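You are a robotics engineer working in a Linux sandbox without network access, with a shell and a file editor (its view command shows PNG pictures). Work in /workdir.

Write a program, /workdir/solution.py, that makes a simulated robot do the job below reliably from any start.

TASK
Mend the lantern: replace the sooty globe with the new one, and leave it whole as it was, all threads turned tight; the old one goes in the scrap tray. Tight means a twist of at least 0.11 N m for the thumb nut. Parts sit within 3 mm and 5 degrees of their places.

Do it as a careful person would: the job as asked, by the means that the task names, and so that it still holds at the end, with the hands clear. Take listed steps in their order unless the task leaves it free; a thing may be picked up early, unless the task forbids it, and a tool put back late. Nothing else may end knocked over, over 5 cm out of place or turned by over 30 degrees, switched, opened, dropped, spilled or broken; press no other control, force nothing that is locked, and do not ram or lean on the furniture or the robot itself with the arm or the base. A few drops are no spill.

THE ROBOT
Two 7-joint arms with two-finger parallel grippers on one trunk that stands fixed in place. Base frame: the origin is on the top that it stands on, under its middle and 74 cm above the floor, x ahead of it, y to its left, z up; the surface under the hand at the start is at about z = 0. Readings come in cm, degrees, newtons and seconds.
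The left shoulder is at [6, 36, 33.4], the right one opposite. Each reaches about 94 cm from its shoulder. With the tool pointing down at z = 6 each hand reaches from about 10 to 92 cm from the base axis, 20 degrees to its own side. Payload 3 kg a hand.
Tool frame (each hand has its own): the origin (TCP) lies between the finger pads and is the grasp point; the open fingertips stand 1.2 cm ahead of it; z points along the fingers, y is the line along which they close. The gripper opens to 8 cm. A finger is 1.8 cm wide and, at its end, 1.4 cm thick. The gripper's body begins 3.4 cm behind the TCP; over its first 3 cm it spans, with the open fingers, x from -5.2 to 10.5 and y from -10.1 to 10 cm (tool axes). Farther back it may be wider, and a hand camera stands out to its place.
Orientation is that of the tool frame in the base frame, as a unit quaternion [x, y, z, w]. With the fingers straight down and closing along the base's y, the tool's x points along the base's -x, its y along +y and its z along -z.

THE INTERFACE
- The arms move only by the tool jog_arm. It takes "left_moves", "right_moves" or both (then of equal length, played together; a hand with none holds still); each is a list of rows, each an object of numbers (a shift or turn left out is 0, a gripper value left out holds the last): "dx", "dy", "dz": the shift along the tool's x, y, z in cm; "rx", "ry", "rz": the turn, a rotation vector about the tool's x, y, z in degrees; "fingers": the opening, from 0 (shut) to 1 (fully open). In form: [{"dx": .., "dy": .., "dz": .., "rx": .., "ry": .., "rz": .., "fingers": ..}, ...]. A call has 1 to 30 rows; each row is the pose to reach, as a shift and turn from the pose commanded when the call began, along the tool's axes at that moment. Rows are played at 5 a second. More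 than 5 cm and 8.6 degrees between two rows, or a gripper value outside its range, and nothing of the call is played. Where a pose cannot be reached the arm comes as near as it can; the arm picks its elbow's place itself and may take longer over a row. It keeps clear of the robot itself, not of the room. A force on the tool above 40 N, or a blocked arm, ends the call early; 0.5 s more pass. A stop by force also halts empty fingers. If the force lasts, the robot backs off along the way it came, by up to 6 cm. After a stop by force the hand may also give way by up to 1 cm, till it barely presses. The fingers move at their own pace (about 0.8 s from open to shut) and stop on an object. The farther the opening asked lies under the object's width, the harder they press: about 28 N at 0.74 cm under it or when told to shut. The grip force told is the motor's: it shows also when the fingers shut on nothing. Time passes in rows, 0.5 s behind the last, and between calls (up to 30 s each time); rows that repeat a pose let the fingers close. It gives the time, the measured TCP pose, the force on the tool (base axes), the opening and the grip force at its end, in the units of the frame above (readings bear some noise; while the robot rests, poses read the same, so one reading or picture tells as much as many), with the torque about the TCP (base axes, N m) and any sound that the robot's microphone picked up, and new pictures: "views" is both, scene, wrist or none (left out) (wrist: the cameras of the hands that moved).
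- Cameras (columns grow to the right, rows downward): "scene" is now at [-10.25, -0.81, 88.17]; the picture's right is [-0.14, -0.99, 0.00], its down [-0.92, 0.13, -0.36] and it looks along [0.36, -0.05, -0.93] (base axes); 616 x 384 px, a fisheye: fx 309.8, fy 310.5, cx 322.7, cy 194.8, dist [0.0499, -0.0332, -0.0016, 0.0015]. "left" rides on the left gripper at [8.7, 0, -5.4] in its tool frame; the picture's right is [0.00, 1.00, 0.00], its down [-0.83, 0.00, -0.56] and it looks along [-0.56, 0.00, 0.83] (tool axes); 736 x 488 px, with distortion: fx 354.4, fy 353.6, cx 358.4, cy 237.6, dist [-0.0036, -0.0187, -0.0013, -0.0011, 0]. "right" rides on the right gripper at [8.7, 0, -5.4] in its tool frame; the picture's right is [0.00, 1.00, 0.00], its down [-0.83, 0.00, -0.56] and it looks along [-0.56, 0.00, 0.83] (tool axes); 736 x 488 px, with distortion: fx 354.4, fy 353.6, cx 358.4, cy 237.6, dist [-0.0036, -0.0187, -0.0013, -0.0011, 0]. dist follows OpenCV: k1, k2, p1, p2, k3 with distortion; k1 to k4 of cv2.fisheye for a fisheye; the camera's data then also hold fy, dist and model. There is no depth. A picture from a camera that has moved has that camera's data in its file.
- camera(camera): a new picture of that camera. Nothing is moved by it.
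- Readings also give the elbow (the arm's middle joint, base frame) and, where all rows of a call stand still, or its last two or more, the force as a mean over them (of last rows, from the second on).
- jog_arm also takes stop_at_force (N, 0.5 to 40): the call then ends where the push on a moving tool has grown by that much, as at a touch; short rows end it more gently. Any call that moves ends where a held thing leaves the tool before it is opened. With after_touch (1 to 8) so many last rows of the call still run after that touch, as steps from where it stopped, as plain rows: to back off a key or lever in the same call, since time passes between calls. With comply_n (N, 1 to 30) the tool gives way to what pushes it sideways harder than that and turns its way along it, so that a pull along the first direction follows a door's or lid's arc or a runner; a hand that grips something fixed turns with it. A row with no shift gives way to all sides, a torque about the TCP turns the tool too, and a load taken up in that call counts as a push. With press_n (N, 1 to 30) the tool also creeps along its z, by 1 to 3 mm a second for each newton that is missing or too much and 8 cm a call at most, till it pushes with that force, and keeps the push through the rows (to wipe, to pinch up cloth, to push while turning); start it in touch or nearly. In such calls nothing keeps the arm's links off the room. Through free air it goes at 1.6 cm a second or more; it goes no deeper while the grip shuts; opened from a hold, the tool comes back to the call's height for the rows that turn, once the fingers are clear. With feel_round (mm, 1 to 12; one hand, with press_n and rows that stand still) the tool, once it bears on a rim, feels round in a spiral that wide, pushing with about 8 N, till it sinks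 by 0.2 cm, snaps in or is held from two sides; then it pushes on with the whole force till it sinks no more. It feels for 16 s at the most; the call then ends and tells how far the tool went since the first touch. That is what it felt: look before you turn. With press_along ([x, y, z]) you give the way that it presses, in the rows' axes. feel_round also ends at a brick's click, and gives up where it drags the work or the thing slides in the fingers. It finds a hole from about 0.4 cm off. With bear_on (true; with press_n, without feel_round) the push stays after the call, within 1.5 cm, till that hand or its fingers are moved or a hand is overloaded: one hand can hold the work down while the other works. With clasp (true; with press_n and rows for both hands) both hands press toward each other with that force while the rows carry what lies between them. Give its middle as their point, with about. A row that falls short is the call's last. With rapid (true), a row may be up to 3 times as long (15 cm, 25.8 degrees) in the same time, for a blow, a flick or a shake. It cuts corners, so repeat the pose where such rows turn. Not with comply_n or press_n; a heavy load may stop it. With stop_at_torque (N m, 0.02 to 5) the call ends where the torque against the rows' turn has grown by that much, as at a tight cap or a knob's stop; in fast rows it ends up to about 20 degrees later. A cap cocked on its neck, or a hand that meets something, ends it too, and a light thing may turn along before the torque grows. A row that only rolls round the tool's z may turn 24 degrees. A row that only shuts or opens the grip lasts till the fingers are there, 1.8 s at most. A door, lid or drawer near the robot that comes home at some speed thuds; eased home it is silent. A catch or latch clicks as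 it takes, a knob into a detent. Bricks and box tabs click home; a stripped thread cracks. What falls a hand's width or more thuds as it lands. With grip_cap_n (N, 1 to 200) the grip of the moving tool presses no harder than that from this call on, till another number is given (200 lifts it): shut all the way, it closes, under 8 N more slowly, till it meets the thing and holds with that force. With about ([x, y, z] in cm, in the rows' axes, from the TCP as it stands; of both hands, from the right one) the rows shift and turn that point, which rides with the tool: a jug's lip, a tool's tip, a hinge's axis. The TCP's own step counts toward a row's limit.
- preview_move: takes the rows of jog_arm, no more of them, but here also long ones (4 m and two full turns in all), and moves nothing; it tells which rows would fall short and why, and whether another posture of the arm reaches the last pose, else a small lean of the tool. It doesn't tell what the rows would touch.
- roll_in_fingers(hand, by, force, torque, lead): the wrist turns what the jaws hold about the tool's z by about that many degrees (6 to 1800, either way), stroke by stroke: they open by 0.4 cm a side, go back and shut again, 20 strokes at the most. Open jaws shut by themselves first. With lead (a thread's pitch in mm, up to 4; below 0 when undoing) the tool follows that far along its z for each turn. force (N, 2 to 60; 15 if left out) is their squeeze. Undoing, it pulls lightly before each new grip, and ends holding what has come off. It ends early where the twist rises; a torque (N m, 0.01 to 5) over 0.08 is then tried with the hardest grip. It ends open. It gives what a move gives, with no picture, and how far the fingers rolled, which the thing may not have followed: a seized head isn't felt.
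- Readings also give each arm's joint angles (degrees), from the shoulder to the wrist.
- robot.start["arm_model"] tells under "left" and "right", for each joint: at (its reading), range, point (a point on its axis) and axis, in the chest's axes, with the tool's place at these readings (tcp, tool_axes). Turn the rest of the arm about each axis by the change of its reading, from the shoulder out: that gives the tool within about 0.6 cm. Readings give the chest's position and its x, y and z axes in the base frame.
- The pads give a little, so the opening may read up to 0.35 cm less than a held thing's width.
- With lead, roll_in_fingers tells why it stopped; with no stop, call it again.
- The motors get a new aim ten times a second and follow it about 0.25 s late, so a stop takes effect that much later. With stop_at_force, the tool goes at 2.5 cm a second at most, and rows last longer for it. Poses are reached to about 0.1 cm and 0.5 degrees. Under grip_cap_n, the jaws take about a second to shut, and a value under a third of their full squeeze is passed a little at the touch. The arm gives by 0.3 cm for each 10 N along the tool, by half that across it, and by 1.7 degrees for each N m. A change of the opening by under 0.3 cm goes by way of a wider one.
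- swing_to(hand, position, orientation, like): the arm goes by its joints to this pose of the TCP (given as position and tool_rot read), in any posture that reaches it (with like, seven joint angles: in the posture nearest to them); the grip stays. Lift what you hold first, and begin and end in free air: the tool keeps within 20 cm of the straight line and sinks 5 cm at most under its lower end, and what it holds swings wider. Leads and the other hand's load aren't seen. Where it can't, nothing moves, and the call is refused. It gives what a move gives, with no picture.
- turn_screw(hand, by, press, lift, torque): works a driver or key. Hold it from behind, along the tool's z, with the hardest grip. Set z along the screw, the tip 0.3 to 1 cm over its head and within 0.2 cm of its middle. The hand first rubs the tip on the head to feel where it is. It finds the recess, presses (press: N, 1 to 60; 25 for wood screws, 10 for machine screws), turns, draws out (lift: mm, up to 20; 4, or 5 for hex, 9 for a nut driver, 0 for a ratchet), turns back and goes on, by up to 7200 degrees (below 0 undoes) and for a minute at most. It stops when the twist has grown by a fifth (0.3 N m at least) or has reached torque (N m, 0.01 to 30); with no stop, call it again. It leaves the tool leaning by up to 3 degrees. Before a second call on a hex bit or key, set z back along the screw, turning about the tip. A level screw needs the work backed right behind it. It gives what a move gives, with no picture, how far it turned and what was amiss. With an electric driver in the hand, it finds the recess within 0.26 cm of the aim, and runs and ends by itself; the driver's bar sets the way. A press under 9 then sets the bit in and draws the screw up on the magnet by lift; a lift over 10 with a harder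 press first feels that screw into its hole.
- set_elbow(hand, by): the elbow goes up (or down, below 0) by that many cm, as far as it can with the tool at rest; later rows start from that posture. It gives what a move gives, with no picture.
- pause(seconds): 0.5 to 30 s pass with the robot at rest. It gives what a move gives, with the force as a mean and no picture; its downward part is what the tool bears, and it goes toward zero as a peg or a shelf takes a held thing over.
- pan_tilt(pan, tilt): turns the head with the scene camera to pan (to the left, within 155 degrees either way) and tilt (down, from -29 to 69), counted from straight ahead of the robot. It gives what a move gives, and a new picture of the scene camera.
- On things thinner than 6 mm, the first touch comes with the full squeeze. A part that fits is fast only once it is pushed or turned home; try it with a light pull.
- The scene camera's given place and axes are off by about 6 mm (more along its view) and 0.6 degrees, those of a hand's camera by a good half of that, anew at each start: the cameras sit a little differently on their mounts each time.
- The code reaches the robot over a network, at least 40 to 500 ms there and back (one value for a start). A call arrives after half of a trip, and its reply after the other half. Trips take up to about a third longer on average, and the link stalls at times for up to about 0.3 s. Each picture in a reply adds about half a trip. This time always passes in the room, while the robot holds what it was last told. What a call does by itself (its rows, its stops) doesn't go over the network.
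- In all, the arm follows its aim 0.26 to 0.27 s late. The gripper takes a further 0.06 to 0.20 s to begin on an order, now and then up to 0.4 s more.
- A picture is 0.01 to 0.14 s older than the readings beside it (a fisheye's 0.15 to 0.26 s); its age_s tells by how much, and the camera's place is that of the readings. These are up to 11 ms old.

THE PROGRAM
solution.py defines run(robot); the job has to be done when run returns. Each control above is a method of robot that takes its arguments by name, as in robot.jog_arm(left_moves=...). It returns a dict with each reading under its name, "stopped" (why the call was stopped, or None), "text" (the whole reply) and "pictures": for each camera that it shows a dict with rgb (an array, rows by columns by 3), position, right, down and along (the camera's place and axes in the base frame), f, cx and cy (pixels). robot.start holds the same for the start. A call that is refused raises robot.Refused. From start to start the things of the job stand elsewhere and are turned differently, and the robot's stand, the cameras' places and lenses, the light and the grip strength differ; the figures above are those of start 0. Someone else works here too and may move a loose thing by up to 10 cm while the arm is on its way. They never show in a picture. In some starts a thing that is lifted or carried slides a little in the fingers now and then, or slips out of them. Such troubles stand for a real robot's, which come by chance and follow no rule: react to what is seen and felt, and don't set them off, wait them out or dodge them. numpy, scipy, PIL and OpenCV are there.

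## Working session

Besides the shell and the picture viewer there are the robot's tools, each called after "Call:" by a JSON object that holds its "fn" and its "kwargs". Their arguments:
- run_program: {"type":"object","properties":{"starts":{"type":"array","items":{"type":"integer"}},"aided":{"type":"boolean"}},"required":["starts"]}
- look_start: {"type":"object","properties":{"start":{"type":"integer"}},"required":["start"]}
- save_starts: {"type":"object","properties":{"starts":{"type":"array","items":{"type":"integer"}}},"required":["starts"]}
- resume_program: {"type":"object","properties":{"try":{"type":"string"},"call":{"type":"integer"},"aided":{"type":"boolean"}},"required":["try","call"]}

Start 0 reads:
clock: 0.0
left_position: [44.5, 32.82, 41.55]
left_tool_rot: [0.0, 1.0, 0.0, 0.0]
left_force: [0.4, -0.2, 0.4]
left_moment: [-0.02, -0.02, 0.01]
left_width: 8.0
left_grasp_force: 0.1
left_joint angles: [5.7, -31.3, -0.8, 137.0, -0.4, 74.3, 5.1]
left_elbow: [-3.15, 37.07, 64.37]
right_position: [58.71, -11.42, 38.3]
right_tool_rot: [0.0, 1.0, 0.0, 0.0]
right_force: [0.6, 0.4, 0.3]
right_moment: [-0.01, -0.02, 0.0]
right_width: 8.01
right_grasp_force: 0.1
right_joint angles: [20.3, 4.0, 4.9, 106.0, -0.4, 70.0, 25.3]
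right_elbow: [15.52, -31.68, 64.52]
chest position: [-0.01, -0.01, 33.4]
chest axes: [[1.0, 0.0, 0.0], [0.0, 1.0, 0.0], [0.0, 0.0, 1.0]]
head pan, tilt: [-8.0, 68.8]
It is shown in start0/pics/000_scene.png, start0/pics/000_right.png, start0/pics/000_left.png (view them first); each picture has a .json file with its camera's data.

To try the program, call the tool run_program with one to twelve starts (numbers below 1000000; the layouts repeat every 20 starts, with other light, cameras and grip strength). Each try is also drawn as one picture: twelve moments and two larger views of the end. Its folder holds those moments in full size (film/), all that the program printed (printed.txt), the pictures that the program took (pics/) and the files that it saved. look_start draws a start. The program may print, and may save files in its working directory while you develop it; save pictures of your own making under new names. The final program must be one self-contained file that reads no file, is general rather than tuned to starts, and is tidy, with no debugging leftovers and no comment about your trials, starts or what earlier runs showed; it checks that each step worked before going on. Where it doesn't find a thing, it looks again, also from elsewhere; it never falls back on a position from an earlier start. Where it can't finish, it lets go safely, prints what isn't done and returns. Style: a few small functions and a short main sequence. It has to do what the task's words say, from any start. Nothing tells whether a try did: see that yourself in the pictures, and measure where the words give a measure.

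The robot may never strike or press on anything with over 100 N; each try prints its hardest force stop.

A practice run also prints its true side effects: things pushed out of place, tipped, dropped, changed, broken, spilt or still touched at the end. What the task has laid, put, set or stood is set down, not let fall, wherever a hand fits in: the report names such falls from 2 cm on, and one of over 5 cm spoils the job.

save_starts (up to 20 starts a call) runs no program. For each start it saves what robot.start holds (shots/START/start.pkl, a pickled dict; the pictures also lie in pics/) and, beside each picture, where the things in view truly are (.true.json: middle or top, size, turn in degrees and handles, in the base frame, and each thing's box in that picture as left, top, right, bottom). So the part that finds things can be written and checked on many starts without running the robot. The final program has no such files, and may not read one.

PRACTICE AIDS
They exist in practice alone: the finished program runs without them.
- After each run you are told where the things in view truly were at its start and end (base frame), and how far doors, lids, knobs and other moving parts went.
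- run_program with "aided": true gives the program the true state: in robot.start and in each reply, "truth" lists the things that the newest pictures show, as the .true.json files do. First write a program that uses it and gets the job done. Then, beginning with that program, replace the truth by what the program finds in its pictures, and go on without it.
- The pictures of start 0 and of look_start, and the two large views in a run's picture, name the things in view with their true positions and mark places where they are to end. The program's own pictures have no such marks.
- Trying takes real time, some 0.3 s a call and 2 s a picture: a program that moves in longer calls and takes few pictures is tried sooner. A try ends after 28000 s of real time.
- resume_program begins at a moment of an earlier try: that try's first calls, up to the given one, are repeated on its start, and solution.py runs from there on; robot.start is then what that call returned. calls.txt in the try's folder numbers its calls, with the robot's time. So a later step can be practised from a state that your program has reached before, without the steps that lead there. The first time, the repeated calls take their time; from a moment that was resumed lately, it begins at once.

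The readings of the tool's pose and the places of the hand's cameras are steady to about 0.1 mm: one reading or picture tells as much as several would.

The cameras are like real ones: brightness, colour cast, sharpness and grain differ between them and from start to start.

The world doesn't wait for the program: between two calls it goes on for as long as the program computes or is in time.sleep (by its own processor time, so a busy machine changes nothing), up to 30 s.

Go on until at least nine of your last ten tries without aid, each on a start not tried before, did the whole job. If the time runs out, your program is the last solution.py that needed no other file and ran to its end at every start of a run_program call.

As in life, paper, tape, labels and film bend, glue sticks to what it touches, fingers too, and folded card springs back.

```bash
cd /workdir; ls -laR . | head -50; cat start0/pics/*.json; nproc; free -g; python3 -V
```

```text
.:
total 16
drwxr-xr-x  4 agent agent 4096 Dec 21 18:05 .
drwxr-xr-x 22 root  root  4096 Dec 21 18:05 ..
drwxr-xr-x  2 agent agent 4096 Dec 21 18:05 pics
drwxr-xr-x  3 agent agent 4096 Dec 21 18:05 start0

./pics:
total 8
drwxr-xr-x 2 agent agent 4096 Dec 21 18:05 .
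drwxr-xr-x 4 agent agent 4096 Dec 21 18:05 ..

./start0:
total 12
drwxr-xr-x 3 agent agent 4096 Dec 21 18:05 .
drwxr-xr-x 4 agent agent 4096 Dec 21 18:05 ..
drwxr-xr-x 2 agent agent 4096 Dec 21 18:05 pics

./start0/pics:
total 1012
drwxr-xr-x 2 agent agent   4096 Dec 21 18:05 .
drwxr-xr-x 3 agent agent   4096 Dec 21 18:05 ..
-rw-r--r-- 1 agent agent    270 Jan  1  1970 000_left.json
-rw-r--r-- 1 agent agent 358570 Jan  1  1970 000_left.png
-rw-r--r-- 1 agent agent    270 Jan  1  1970 000_right.json
-rw-r--r-- 1 agent agent 368162 Jan  1  1970 000_right.png
-rw-r--r-- 1 agent agent    273 Jan  1  1970 000_scene.json
-rw-r--r-- 1 agent agent 286623 Jan  1  1970 000_scene.png
{"position": [35.78, 32.82, 46.91], "right": [-0.0006, 1.0, 0.0], "down": [0.8269, 0.0005, 0.5623], "along": [0.5623, 0.0002, -0.8269], "f": 354.4, "cx": 358.4, "cy": 237.6, "fy": 353.6, "dist": [-0.0036, -0.0187, -0.0013, -0.0011, 0], "model": "radial", "age_s": 0.045}{"position": [50.0, -11.46, 43.7], "right": [-0.0009, 1.0, 0.0002], "down": [0.827, 0.0005, 0.5623], "along": [0.5623, 0.0007, -0.827], "f": 354.4, "cx": 358.4, "cy": 237.6, "fy": 353.6, "dist": [-0.0036, -0.0187, -0.0013, -0.0011, 0], "model": "radial", "age_s": 0.043}{"position": [-10.25, -0.81, 88.17], "right": [-0.1383, -0.9904, 0.0], "down": [-0.9231, 0.1289, -0.3624], "along": [0.3589, -0.0501, -0.932], "f": 309.8, "cx": 322.7, "cy": 194.8, "fy": 310.5, "dist": [0.0499, -0.0332, -0.0016, 0.0015], "model": "fisheye", "age_s": 0.171}2
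               total        used        free      shared  buff/cache   available
Mem:               3           0           3           0           0           3
Swap:              0           0           0
Python 3.13.15
```

View /workdir/start0/pics/000_scene.png

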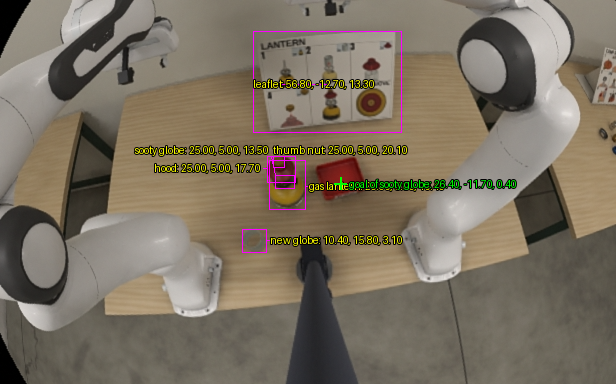

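View /workdir/start0/pics/000_right.png

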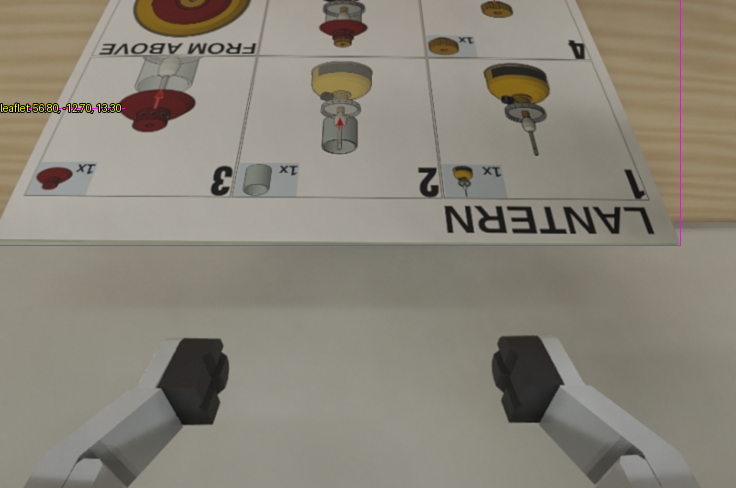

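View /workdir/start0/pics/000_left.png

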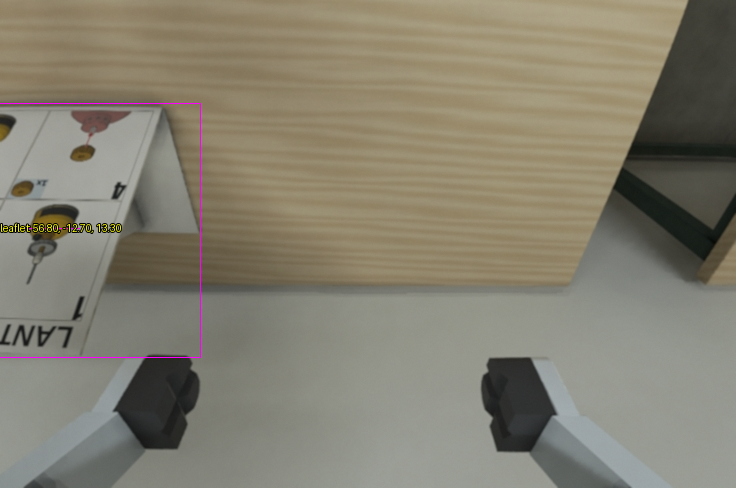

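Call:
{"fn": "save_starts", "kwargs": {"starts": [0,1,2,3,4,5,6,7,8,9,10,11,12,13,14,15,16,17,18,19]}}

```text
shots/0: start.pkl, pics/000_scene.true.json, pics/000_right.true.json, pics/000_left.true.json
shots/1: start.pkl, pics/000_scene.true.json, pics/000_right.true.json, pics/000_left.true.json
shots/2: start.pkl, pics/000_scene.true.json, pics/000_right.true.json, pics/000_left.true.json
shots/3: start.pkl, pics/000_scene.true.json, pics/000_right.true.json, pics/000_left.true.json
shots/4: start.pkl, pics/000_scene.true.json, pics/000_right.true.json, pics/000_left.true.json
shots/5: start.pkl, pics/000_scene.true.json, pics/000_right.true.json, pics/000_left.true.json
shots/6: start.pkl, pics/000_scene.true.json, pics/000_right.true.json, pics/000_left.true.json
shots/7: start.pkl, pics/000_scene.true.json, pics/000_right.true.json, pics/000_left.true.json
shots/8: start.pkl, pics/000_scene.true.json, pics/000_right.true.json, pics/000_left.true.json
shots/9: start.pkl, pics/000_scene.true.json, pics/000_right.true.json, pics/000_left.true.json
shots/10: start.pkl, pics/000_scene.true.json, pics/000_right.true.json, pics/000_left.true.json
shots/11: start.pkl, pics/000_scene.true.json, pics/000_right.true.json, pics/000_left.true.json
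shots/12: start.pkl, pics/000_scene.true.json, pics/000_right.true.json, pics/000_left.true.json
shots/13: start.pkl, pics/000_scene.true.json, pics/000_right.true.json, pics/000_left.true.json
shots/14: start.pkl, pics/000_scene.true.json, pics/000_right.true.json, pics/000_left.true.json
shots/15: start.pkl, pics/000_scene.true.json, pics/000_right.true.json, pics/000_left.true.json
shots/16: start.pkl, pics/000_scene.true.json, pics/000_right.true.json, pics/000_left.true.json
shots/17: start.pkl, pics/000_scene.true.json, pics/000_right.true.json, pics/000_left.true.json
shots/18: start.pkl, pics/000_scene.true.json, pics/000_right.true.json, pics/000_left.true.json
shots/19: start.pkl, pics/000_scene.true.json, pics/000_right.true.json, pics/000_left.true.json
```

```bash
cd /workdir; ls -R shots/0; cat shots/0/pics/000_scene.true.json; echo; python3 -c "
import pickle
d=pickle.load(open('shots/0/start.pkl','rb'))
for k,v in d.items():
    if k=='pictures':
        for c,p in v.items(): print(c,{a:(b if a!='rgb' else b.shape) for a,b in p.items()})
    else: print(k,':',v)
"; pip list 2>/dev/null
```

```text
shots/0:
pics
start.pkl

shots/0/pics:
000_left.json
000_left.png
000_left.true.json
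000_right.json
000_right.png
000_right.true.json
000_scene.json
000_scene.png
000_scene.true.json
{"time_s": 0.0, "things": [{"name": "gas lantern", "centre": [25.0, 5.0, 10.4], "size": [10.9, 10.9, 20.7], "yaw": -98.0, "tilt": 0, "foot_top_z": [0.0, 20.7], "box": [269, 160, 305, 209]}, {"name": "new globe", "centre": [10.4, 15.8, 3.1], "size": [5.6, 5.6, 6.2], "yaw": 119.0, "tilt": 0, "foot_top_z": [0.0, 6.2], "box": [242, 229, 266, 252]}, {"name": "hood", "centre": [25.0, 5.0, 17.7], "size": [7.3, 7.3, 3.2], "yaw": -98.0, "tilt": 0, "foot_top_z": [16.1, 19.3], "box": [267, 156, 295, 182]}, {"name": "thumb nut", "centre": [25.0, 5.0, 20.1], "size": [2.6, 2.6, 1.5], "yaw": -98.0, "tilt": 0, "foot_top_z": [19.3, 20.8], "box": [273, 156, 284, 167]}, {"name": "sooty globe", "centre": [25.0, 5.0, 13.5], "size": [5.6, 5.6, 6.2], "yaw": -98.0, "tilt": 0, "foot_top_z": [10.4, 16.6], "box": [275, 175, 294, 188]}, {"name": "scrap tray", "top": [26.4, -11.7, 0.4], "size": [12.4, 10.4], "yaw": -83.0}, {"name": "leaflet", "centre": [56.8, -12.7, 13.3], "size": [42.0, 19.3, 26.5], "yaw": -91.0, "tilt": 0, "foot_top_z": [0.0, 26.5], "box": [253, 31, 401, 132]}]}
stopped : None
text : clock: 0.0
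left_position: [44.5, 32.82, 41.55]
left_tool_rot: [0.0, 1.0, 0.0, 0.0]
left_force: [0.4, -0.2, 0.4]
left_moment: [-0.02, -0.02, 0.01]
left_width: 8.0
left_grasp_force: 0.1
left_joint angles: [5.7, -31.3, -0.8, 137.0, -0.4, 74.3, 5.1]
left_elbow: [-3.15, 37.07, 64.37]
right_position: [58.71, -11.42, 38.3]
right_tool_rot: [0.0, 1.0, 0.0, 0.0]
right_force: [0.6, 0.4, 0.3]
right_moment: [-0.01, -0.02, 0.0]
right_width: 8.01
right_grasp_force: 0.1
right_joint angles: [20.3, 4.0, 4.9, 106.0, -0.4, 70.0, 25.3]
right_elbow: [15.52, -31.68, 64.52]
chest position: [-0.01, -0.01, 33.4]
chest axes: [[1.0, 0.0, 0.0], [0.0, 1.0, 0.0], [0.0, 0.0, 1.0]]
head pan, tilt: [-8.0, 68.8]
clock : 0.0
left_position : [44.5, 32.82, 41.55]
left_tool_rot : [0.0, 1.0, 0.0, 0.0]
left_force : [0.4, -0.2, 0.4]
left_moment : [-0.02, -0.02, 0.01]
left_width : 8.0
left_grasp_force : 0.1
left_joint angles : [5.7, -31.3, -0.8, 137.0, -0.4, 74.3, 5.1]
left_elbow : [-3.15, 37.07, 64.37]
right_position : [58.71, -11.42, 38.3]
right_tool_rot : [0.0, 1.0, 0.0, 0.0]
right_force : [0.6, 0.4, 0.3]
right_moment : [-0.01, -0.02, 0.0]
right_width : 8.01
right_grasp_force : 0.1
right_joint angles : [20.3, 4.0, 4.9, 106.0, -0.4, 70.0, 25.3]
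right_elbow : [15.52, -31.68, 64.52]
chest position : [-0.01, -0.01, 33.4]
chest axes : [[1.0, 0.0, 0.0], [0.0, 1.0, 0.0], [0.0, 0.0, 1.0]]
head pan, tilt : [-8.0, 68.8]
scene {'position': array([-10.25,  -0.81,  88.17]), 'right': array([-0.1383, -0.9904,  0.    ]), 'down': array([-0.9231,  0.1289, -0.3624]), 'along': array([ 0.3589, -0.0501, -0.932 ]), 'f': 309.8, 'cx': 322.7, 'cy': 194.8, 'fy': 310.5, 'dist': array([ 0.0499, -0.0332, -0.0016,  0.0015]), 'model': 'fisheye', 'age_s': 0.171, 'rgb': (384, 616, 3)}
right {'position': array([ 50.  , -11.46,  43.7 ]), 'right': array([-9.e-04,  1.e+00,  2.e-04]), 'down': array([8.270e-01, 5.000e-04, 5.623e-01]), 'along': array([ 5.623e-01,  7.000e-04, -8.270e-01]), 'f': 354.4, 'cx': 358.4, 'cy': 237.6, 'fy': 353.6, 'dist': array([-0.0036, -0.0187, -0.0013, -0.0011,  0.    ]), 'model': 'radial', 'age_s': 0.043, 'rgb': (488, 736, 3)}
left {'position': array([35.78, 32.82, 46.91]), 'right': array([-6.e-04,  1.e+00,  0.e+00]), 'down': array([8.269e-01, 5.000e-04, 5.623e-01]), 'along': array([ 5.623e-01,  2.000e-04, -8.269e-01]), 'f': 354.4, 'cx': 358.4, 'cy': 237.6, 'fy': 353.6, 'dist': array([-0.0036, -0.0187, -0.0013, -0.0011,  0.    ]), 'model': 'radial', 'age_s': 0.045, 'rgb': (488, 736, 3)}
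arm_model : {'left': {'at': [5.69, -31.33, -0.8, 137.0, -0.43, 74.33, 5.13], 'range': [[-164.0, 164.0], [-99.0, 99.0], [-164.0, 164.0], [6.0, 174.0], [-164.0, 164.0], [-33.0, 179.0], [-209.0, 119.0]], 'point': [[6.0, 36.0, 0.0], [6.0, 36.0, 0.0], [-10.35, 37.63, 26.99], [-3.33, 37.05, 31.28], [35.72, 33.6, 28.86], [35.72, 33.6, 28.86], [44.49, 32.81, 18.16]], 'axis': [[0.0, 0.0, -1.0], [0.0992, 0.9951, 0.0], [0.5175, -0.0516, -0.8542], [0.0874, 0.9961, -0.0072], [-0.959, 0.0861, 0.2701], [0.0894, 0.996, 0.0], [0.0, 0.0, 1.0]], 'slides': [False, False, False, False, False, False, False], 'tcp': [44.49, 32.81, 8.16], 'tool_axes': [[-1.0, 0.0001, 0.0], [0.0001, 1.0, 0.0], [0.0, 0.0, -1.0]]}, 'right': {'at': [20.26, 4.0, 4.88, 105.96, -0.36, 70.05, 25.26], 'range': [[-164.0, 164.0], [-99.0, 99.0], [-164.0, 164.0], [6.0, 174.0], [-164.0, 164.0], [-33.0, 179.0], [-209.0, 119.0]], 'point': [[6.0, -36.0, 0.0], [6.0, -36.0, 0.0], [8.07, -35.24, 31.53], [15.52, -31.74, 30.95], [50.73, -15.18, 25.61], [50.73, -15.18, 25.61], [58.69, -11.42, 14.91]], 'axis': [[0.0, 0.0, 1.0], [-0.3463, 0.9381, 0.0], [0.0655, 0.0242, 0.9976], [-0.4248, 0.9053, 0.0059], [0.8501, 0.4011, -0.3412], [-0.4267, 0.9044, 0.0], [0.0001, 0.0, -1.0]], 'slides': [False, False, False, False, False, False, False], 'tcp': [58.69, -11.42, 4.91], 'tool_axes': [[-1.0, -0.0001, -0.0001], [-0.0001, 1.0, 0.0], [0.0001, 0.0, -1.0]]}}
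```

```bash
cd /workdir; python3 -c "
import json,pickle
for s in range(20):
    t=json.load(open(f'shots/{s}/pics/000_scene.true.json'))
    d=pickle.load(open(f'shots/{s}/start.pkl','rb'))
    print(s, d['left_position'], d['right_position'], d['head pan, tilt'], d['pictures']['scene']['position'], d['chest position'])
    it = t if isinstance(t,list) else t.get('things',t)
    for o in it: print('   ',o)
" | cut -c1-260 | head -70
python3 -c "
from PIL import Image
W=Image.new('RGB',(616*3,384*4))
for k in range(2):
    W=Image.new('RGB',(616*3,384*4))
    for i in range(12):
        s=k*12+i
        if s<20: W.paste(Image.open(f'shots/{s}/pics/000_scene.png'),(616*(i%3),384*(i//3)))
    W.save(f'/tmp/m{k}.png')
"
```

```text
0 [44.5, 32.82, 41.55] [58.71, -11.42, 38.3] [-8.0, 68.8] [-10.25  -0.81  88.17] [-0.01, -0.01, 33.4]
    {'name': 'gas lantern', 'centre': [25.0, 5.0, 10.4], 'size': [10.9, 10.9, 20.7], 'yaw': -98.0, 'tilt': 0, 'foot_top_z': [0.0, 20.7], 'box': [269, 160, 305, 209]}
    {'name': 'new globe', 'centre': [10.4, 15.8, 3.1], 'size': [5.6, 5.6, 6.2], 'yaw': 119.0, 'tilt': 0, 'foot_top_z': [0.0, 6.2], 'box': [242, 229, 266, 252]}
    {'name': 'hood', 'centre': [25.0, 5.0, 17.7], 'size': [7.3, 7.3, 3.2], 'yaw': -98.0, 'tilt': 0, 'foot_top_z': [16.1, 19.3], 'box': [267, 156, 295, 182]}
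    {'name': 'thumb nut', 'centre': [25.0, 5.0, 20.1], 'size': [2.6, 2.6, 1.5], 'yaw': -98.0, 'tilt': 0, 'foot_top_z': [19.3, 20.8], 'box': [273, 156, 284, 167]}
    {'name': 'sooty globe', 'centre': [25.0, 5.0, 13.5], 'size': [5.6, 5.6, 6.2], 'yaw': -98.0, 'tilt': 0, 'foot_top_z': [10.4, 16.6], 'box': [275, 175, 294, 188]}
    {'name': 'scrap tray', 'top': [26.4, -11.7, 0.4], 'size': [12.4, 10.4], 'yaw': -83.0}
    {'name': 'leaflet', 'centre': [56.8, -12.7, 13.3], 'size': [42.0, 19.3, 26.5], 'yaw': -91.0, 'tilt': 0, 'foot_top_z': [0.0, 26.5], 'box': [253, 31, 401, 132]}
1 [29.93, 43.1, 38.31] [57.12, 2.95, 36.83] [33.9, 68.8] [-11.19   3.23  88.18] [-0.02, 0.01, 33.4]
    {'name': 'gas lantern', 'centre': [30.2, 20.5, 10.4], 'size': [10.9, 10.9, 20.7], 'yaw': -87.0, 'tilt': 0, 'foot_top_z': [0.0, 20.7], 'box': [332, 130, 368, 182]}
    {'name': 'new globe', 'centre': [32.6, 35.6, 3.1], 'size': [5.6, 5.6, 6.2], 'yaw': -84.0, 'tilt': 0, 'foot_top_z': [0.0, 6.2], 'box': [305, 121, 323, 147]}
    {'name': 'hood', 'centre': [30.2, 20.5, 17.7], 'size': [7.3, 7.3, 3.2], 'yaw': -87.0, 'tilt': 0, 'foot_top_z': [16.1, 19.3], 'box': [340, 129, 368, 152]}
    {'name': 'thumb nut', 'centre': [30.2, 20.5, 20.1], 'size': [2.6, 2.6, 1.5], 'yaw': -87.0, 'tilt': 0, 'foot_top_z': [19.3, 20.8], 'box': [350, 127, 361, 137]}
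    {'name': 'sooty globe', 'centre': [30.2, 20.5, 13.5], 'size': [5.6, 5.6, 6.2], 'yaw': -87.0, 'tilt': 0, 'foot_top_z': [10.4, 16.6], 'box': [343, 148, 363, 159]}
    {'name': 'scrap tray', 'top': [20.5, 4.0, 0.4], 'size': [12.4, 10.4], 'yaw': -119.0}
    {'name': 'leaflet', 'centre': [56.7, 4.7, 13.3], 'size': [42.0, 19.3, 26.5], 'yaw': -111.0, 'tilt': 0, 'foot_top_z': [0.0, 26.5], 'box': [367, 31, 520, 194]}
2 [60.52, 29.21, 39.4] [67.31, -17.16, 44.13] [-5.7, 68.8] [-10.23  -0.58  88.17] [0.0, 0.0, 33.42]
    {'name': 'gas lantern', 'centre': [35.7, 2.6, 10.4], 'size': [10.9, 10.9, 20.7], 'yaw': -96.0, 'tilt': 0, 'foot_top_z': [0.0, 20.7], 'box': [280, 128, 315, 180]}
    {'name': 'new globe', 'centre': [19.8, 10.5, 3.1], 'size': [5.6, 5.6, 6.2], 'yaw': 79.0, 'tilt': 0, 'foot_top_z': [0.0, 6.2], 'box': [264, 198, 286, 222]}
    {'name': 'hood', 'centre': [35.7, 2.6, 17.7], 'size': [7.3, 7.3, 3.2], 'yaw': -96.0, 'tilt': 0, 'foot_top_z': [16.1, 19.3], 'box': [280, 126, 308, 150]}
    {'name': 'thumb nut', 'centre': [35.7, 2.6, 20.1], 'size': [2.6, 2.6, 1.5], 'yaw': -96.0, 'tilt': 0, 'foot_top_z': [19.3, 20.8], 'box': [287, 124, 298, 135]}
    {'name': 'sooty globe', 'centre': [35.7, 2.6, 13.5], 'size': [5.6, 5.6, 6.2], 'yaw': -96.0, 'tilt': 0, 'foot_top_z': [10.4, 16.6], 'box': [286, 145, 305, 156]}
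    {'name': 'scrap tray', 'top': [19.6, -4.9, 0.4], 'size': [12.4, 10.4], 'yaw': -84.0}
    {'name': 'leaflet', 'centre': [53.8, -28.9, 13.3], 'size': [42.0, 19.3, 26.5], 'yaw': -107.0, 'tilt': 0, 'foot_top_z': [0.0, 26.5], 'box': [320, 35, 463, 146]}
3 [36.77, 53.78, 47.17] [48.03, 6.86, 40.59] [19.0, 68.8] [-10.51   1.89  88.17] [0.03, 0.01, 33.4]
    {'name': 'gas lantern', 'centre': [16.1, 16.3, 10.4], 'size': [10.9, 10.9, 20.7], 'yaw': -88.0, 'tilt': 0, 'foot_top_z': [0.0, 20.7], 'box': [288, 178, 324, 224]}
    {'name': 'new globe', 'centre': [18.1, 28.7, 3.1], 'size': [5.6, 5.6, 6.2], 'yaw': 130.0, 'tilt': 0, 'foot_top_z': [0.0, 6.2], 'box': [258, 173, 280, 198]}
    {'name': 'hood', 'centre': [16.1, 16.3, 17.7], 'size': [7.3, 7.3, 3.2], 'yaw': -88.0, 'tilt': 0, 'foot_top_z': [16.1, 19.3], 'box': [288, 174, 317, 200]}
    {'name': 'thumb nut', 'centre': [16.1, 16.3, 20.1], 'size': [2.6, 2.6, 1.5], 'yaw': -88.0, 'tilt': 0, 'foot_top_z': [19.3, 20.8], 'box': [296, 174, 308, 186]}
    {'name': 'sooty globe', 'centre': [16.1, 16.3, 13.5], 'size': [5.6, 5.6, 6.2], 'yaw': -88.0, 'tilt': 0, 'foot_top_z': [10.4, 16.6], 'box': [295, 196, 314, 205]}
    {'name': 'scrap tray', 'top': [19.4, -6.8, 0.4], 'size': [12.4, 10.4], 'yaw': -91.0}
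    {'name': 'leaflet', 'centre': [44.5, 3.9, 13.3], 'size': [42.0, 19.3, 26.5], 'yaw': -83.0, 'tilt': 0, 'foot_top_z': [0.0, 26.5], 'box': [302, 63, 463, 179]}
4 [40.51, 53.59, 38.0] [47.94, 7.39, 44.99] [11.5, 68.8] [-10.32   1.16  88.17] [0.01, -0.0, 33.42]
    {'name': 'gas lantern', 'centre': [26.6, 16.5, 10.4], 'size': [10.9, 10.9, 20.7], 'yaw': -97.0, 'tilt': 0, 'foot_top_z': [0.0, 20.7], 'box': [283, 145, 320, 196]}
    {'name': 'new globe', 'centre': [41.5, 27.6, 3.1], 'size': [5.6, 5.6, 6.2], 'yaw': 26.0, 'tilt': 0, 'foot_top_z': [0.0, 6.2], 'box': [268, 116, 289, 140]}
    {'name': 'hood', 'centre': [26.6, 16.5, 17.7], 'size': [7.3, 7.3, 3.2], 'yaw': -97.0, 'tilt': 0, 'foot_top_z': [16.1, 19.3], 'box': [283, 143, 312, 167]}
    {'name': 'thumb nut', 'centre': [26.6, 16.5, 20.1], 'size': [2.6, 2.6, 1.5], 'yaw': -97.0, 'tilt': 0, 'foot_top_z': [19.3, 20.8], 'box': [291, 141, 301, 152]}
    {'name': 'sooty globe', 'centre': [26.6, 16.5, 13.5], 'size': [5.6, 5.6, 6.2], 'yaw': -97.0, 'tilt': 0, 'foot_top_z': [10.4, 16.6], 'box': [288, 162, 309, 173]}
    {'name': 'scrap tray', 'top': [21.1, -0.1, 0.4], 'size': [12.4, 10.4], 'yaw': -91.0}
    {'name': 'leaflet', 'centre': [59.4, -11.7, 13.3], 'size': [42.0, 19.3, 26.5], 'yaw': -104.0, 'tilt': 0, 'foot_top_z': [0.0, 26.5], 'box': [335, 23, 496, 157]}
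5 [44.33, 50.46, 37.62] [52.74, 8.72, 37.63] [5.1, 68.8] [-10.22   0.51  88.18] [-0.0, 0.0, 33.4]
    {'name': 'gas lantern', 'centre': [21.7, 21.9, 10.4], 'size': [10.9, 10.9, 20.7], 'yaw': -117.0, 'tilt': 0, 'foot_top_z': [0.0, 20.7], 'box': [247, 166, 283, 214]}
    {'name': 'new globe', 'centre': [29.0, 34.9, 3.1], 'size': [5.6, 5.6, 6.2], 'yaw': 137.0, 'tilt': 0, 'foot_top_z': [0.0, 6.2], 'box': [217, 156, 240, 181]}
    {'name': 'hood', 'centre': [21.7, 21.9, 17.7], 'size': [7.3, 7.3, 3.2], 'yaw': -117.0, 'tilt': 0, 'foot_top_z': [16.1, 19.3], 'box': [243, 162, 269, 188]}
    {'name': 'thumb nut', 'centre': [21.7, 21.9, 20.1], 'size': [2.6, 2.6, 1.5], 'yaw': -117.0, 'tilt': 0, 'foot_top_z': [19.3, 20.8], 'box': [247, 163, 257, 173]}
    {'name': 'sooty globe', 'centre': [21.7, 21.9, 13.5], 'size': [5.6, 5.6, 6.2], 'yaw': -117.0, 'tilt': 0, 'foot_top_z': [10.4, 16.6], 'box': [250, 178, 269, 193]}
    {'name': 'scrap tray', 'top': [13.3, 0.1, 0.4], 'size': [12.4, 10.4], 'yaw': -81.0}
    {'name': 'leaflet', 'centre': [59.8, -5.2, 13.3], 'size': [42.0, 19.3, 26.5], 'yaw': -93.0, 'tilt': 0, 'foot_top_z': [0.0, 26.5], 'box': [297, 32, 442, 137]}
6 [42.09, 54.7, 45.51] [48.48, 1.7, 44.68] [42.9, 43.3] [-9.64  5.91 91.45] [-0.0, -0.0, 33.41]
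    {'name': 'gas lantern', 'centre': [22.0, 19.6, 10.4], 'size': [10.9, 10.9, 20.7], 'yaw': -68.0, 'tilt': 0, 'foot_top_z': [0.0, 20.7], 'box': [342, 317, 380, 364]}
    {'name': 'new globe', 'centre': [51.2, 17.6, 3.1], 'size': [5.6, 5.6, 6.2], 'yaw': 146.0, 'tilt': 0, 'foot_top_z': [0.0, 6.2], 'box': [409, 271, 430, 295]}
    {'name': 'hood', 'centre': [22.0, 19.6, 17.7], 'size': [7.3, 7.3, 3.2], 'yaw': -68.0, 'tilt': 0, 'foot_top_z': [16.1, 19.3], 'box': [351, 312, 382, 339]}
    {'name': 'thumb nut', 'centre': [22.0, 19.6, 20.1], 'size': [2.6, 2.6, 1.5], 'yaw': -68.0, 'tilt': 0, 'foot_top_z': [19.3, 20.8], 'box': [363, 313, 374, 324]}
    {'name': 'sooty globe', 'centre': [22.0, 19.6, 13.5], 'size': [5.6, 5.6, 6.2], 'yaw': -68.0, 'tilt': 0, 'foot_top_z': [10.4, 16.6], 'box': [354, 331, 373, 343]}
    {'name': 'scrap tray', 'top': [32.5, -9.7, 0.4], 'size': [12.4, 10.4], 'yaw': -97.0}
    {'name': 'leaflet', 'centre': [54.9, -16.6, 13.3], 'size': [42.0, 19.3, 26.5], 'yaw': -97.0, 'tilt': 0, 'foot_top_z': [0.0, 26.5], 'box': [429, 230, 613, 414]}
7 [43.11, 31.45, 46.12] [63.29, -15.36, 36.28] [19.7, 64.3] [-9.96  2.17 88.65] [0.01, -0.0, 33.4]
    {'name': 'gas lantern', 'centre': [24.2, 9.6, 10.4], 'size': [10.9, 10.9, 20.7], 'yaw': -114.0, 'tilt': 0, 'foot_top_z': [0.0, 20.7], 'box': [320, 188, 356, 236]}
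    {'name': 'new globe', 'centre': [37.2, 14.1, 3.1], 'size': [5.6, 5.6, 6.2], 'yaw': 128.0, 'tilt': 0, 'foot_top_z': [0.0, 6.2], 'box': [330, 163, 348, 186]}
    {'name': 'hood', 'centre': [24.2, 9.6, 17.7], 'size': [7.3, 7.3, 3.2], 'yaw': -114.0, 'tilt': 0, 'foot_top_z': [16.1, 19.3], 'box': [327, 184, 356, 210]}
    {'name': 'thumb nut', 'centre': [24.2, 9.6, 20.1], 'size': [2.6, 2.6, 1.5], 'yaw': -114.0, 'tilt': 0, 'foot_top_z': [19.3, 20.8], 'box': [337, 185, 348, 195]}
    {'name': 'sooty globe', 'centre': [24.2, 9.6, 13.5], 'size': [5.6, 5.6, 6.2], 'yaw': -114.0, 'tilt': 0, 'foot_top_z': [10.4, 16.6], 'box': [330, 204, 350, 214]}
    {'name': 'scrap tray', 'top': [33.2, -16.5, 0.4], 'size': [12.4, 10.4], 'yaw': -60.0}
    {'name': 'leaflet', 'centre': [63.8, -20.8, 13.3], 'size': [42.0, 19.3, 26.5], 'yaw': -91.0, 'tilt': 0, 'foot_top_z': [0.0, 26.5], 'box': [388, 66, 541, 190]}
8 [54.24, 28.28, 45.79] [53.04, -14.63, 38.31] [10.8, 49.9] [-8.06  1.52 90.48] [0.02, -0.01, 33.39]
    {'name': 'gas lantern', 'centre': [39.2, 0.6, 10.4], 'size': [10.9, 10.9, 20.7], 'yaw': -108.0, 'tilt': 0, 'foot_top_z': [0.0, 20.7], 'box': [335, 226, 369, 278]}
    {'name': 'new globe', 'centre': [29.5, 19.4, 3.1], 'size': [5.6, 5.6, 6.2], 'yaw': 5.0, 'tilt': 0, 'foot_top_z': [0.0, 6.2], 'box': [275, 263, 296, 288]}
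    {'name': 'hood', 'centre': [39.2, 0.6, 17.7], 'size': [7.3, 7.3, 3.2], 'yaw': -108.0, 'tilt': 0, 'foot_top_z': [16.1, 19.3], 'box': [343, 225, 369, 247]}
    {'name': 'thumb nut', 'centre': [39.2, 0.6, 20.1], 'size': [2.6, 2.6, 1.5], 'yaw': -108.0, 'tilt': 0, 'foot_top_z': [19.3, 20.8], 'box': [353, 222, 363, 233]}
    {'name': 'sooty globe', 'centre': [39.2, 0.6, 13.5], 'size': [5.6, 5.6, 6.2], 'yaw': -108.0, 'tilt': 0, 'foot_top_z': [10.4, 16.6], 'box': [345, 243, 364, 254]}
```

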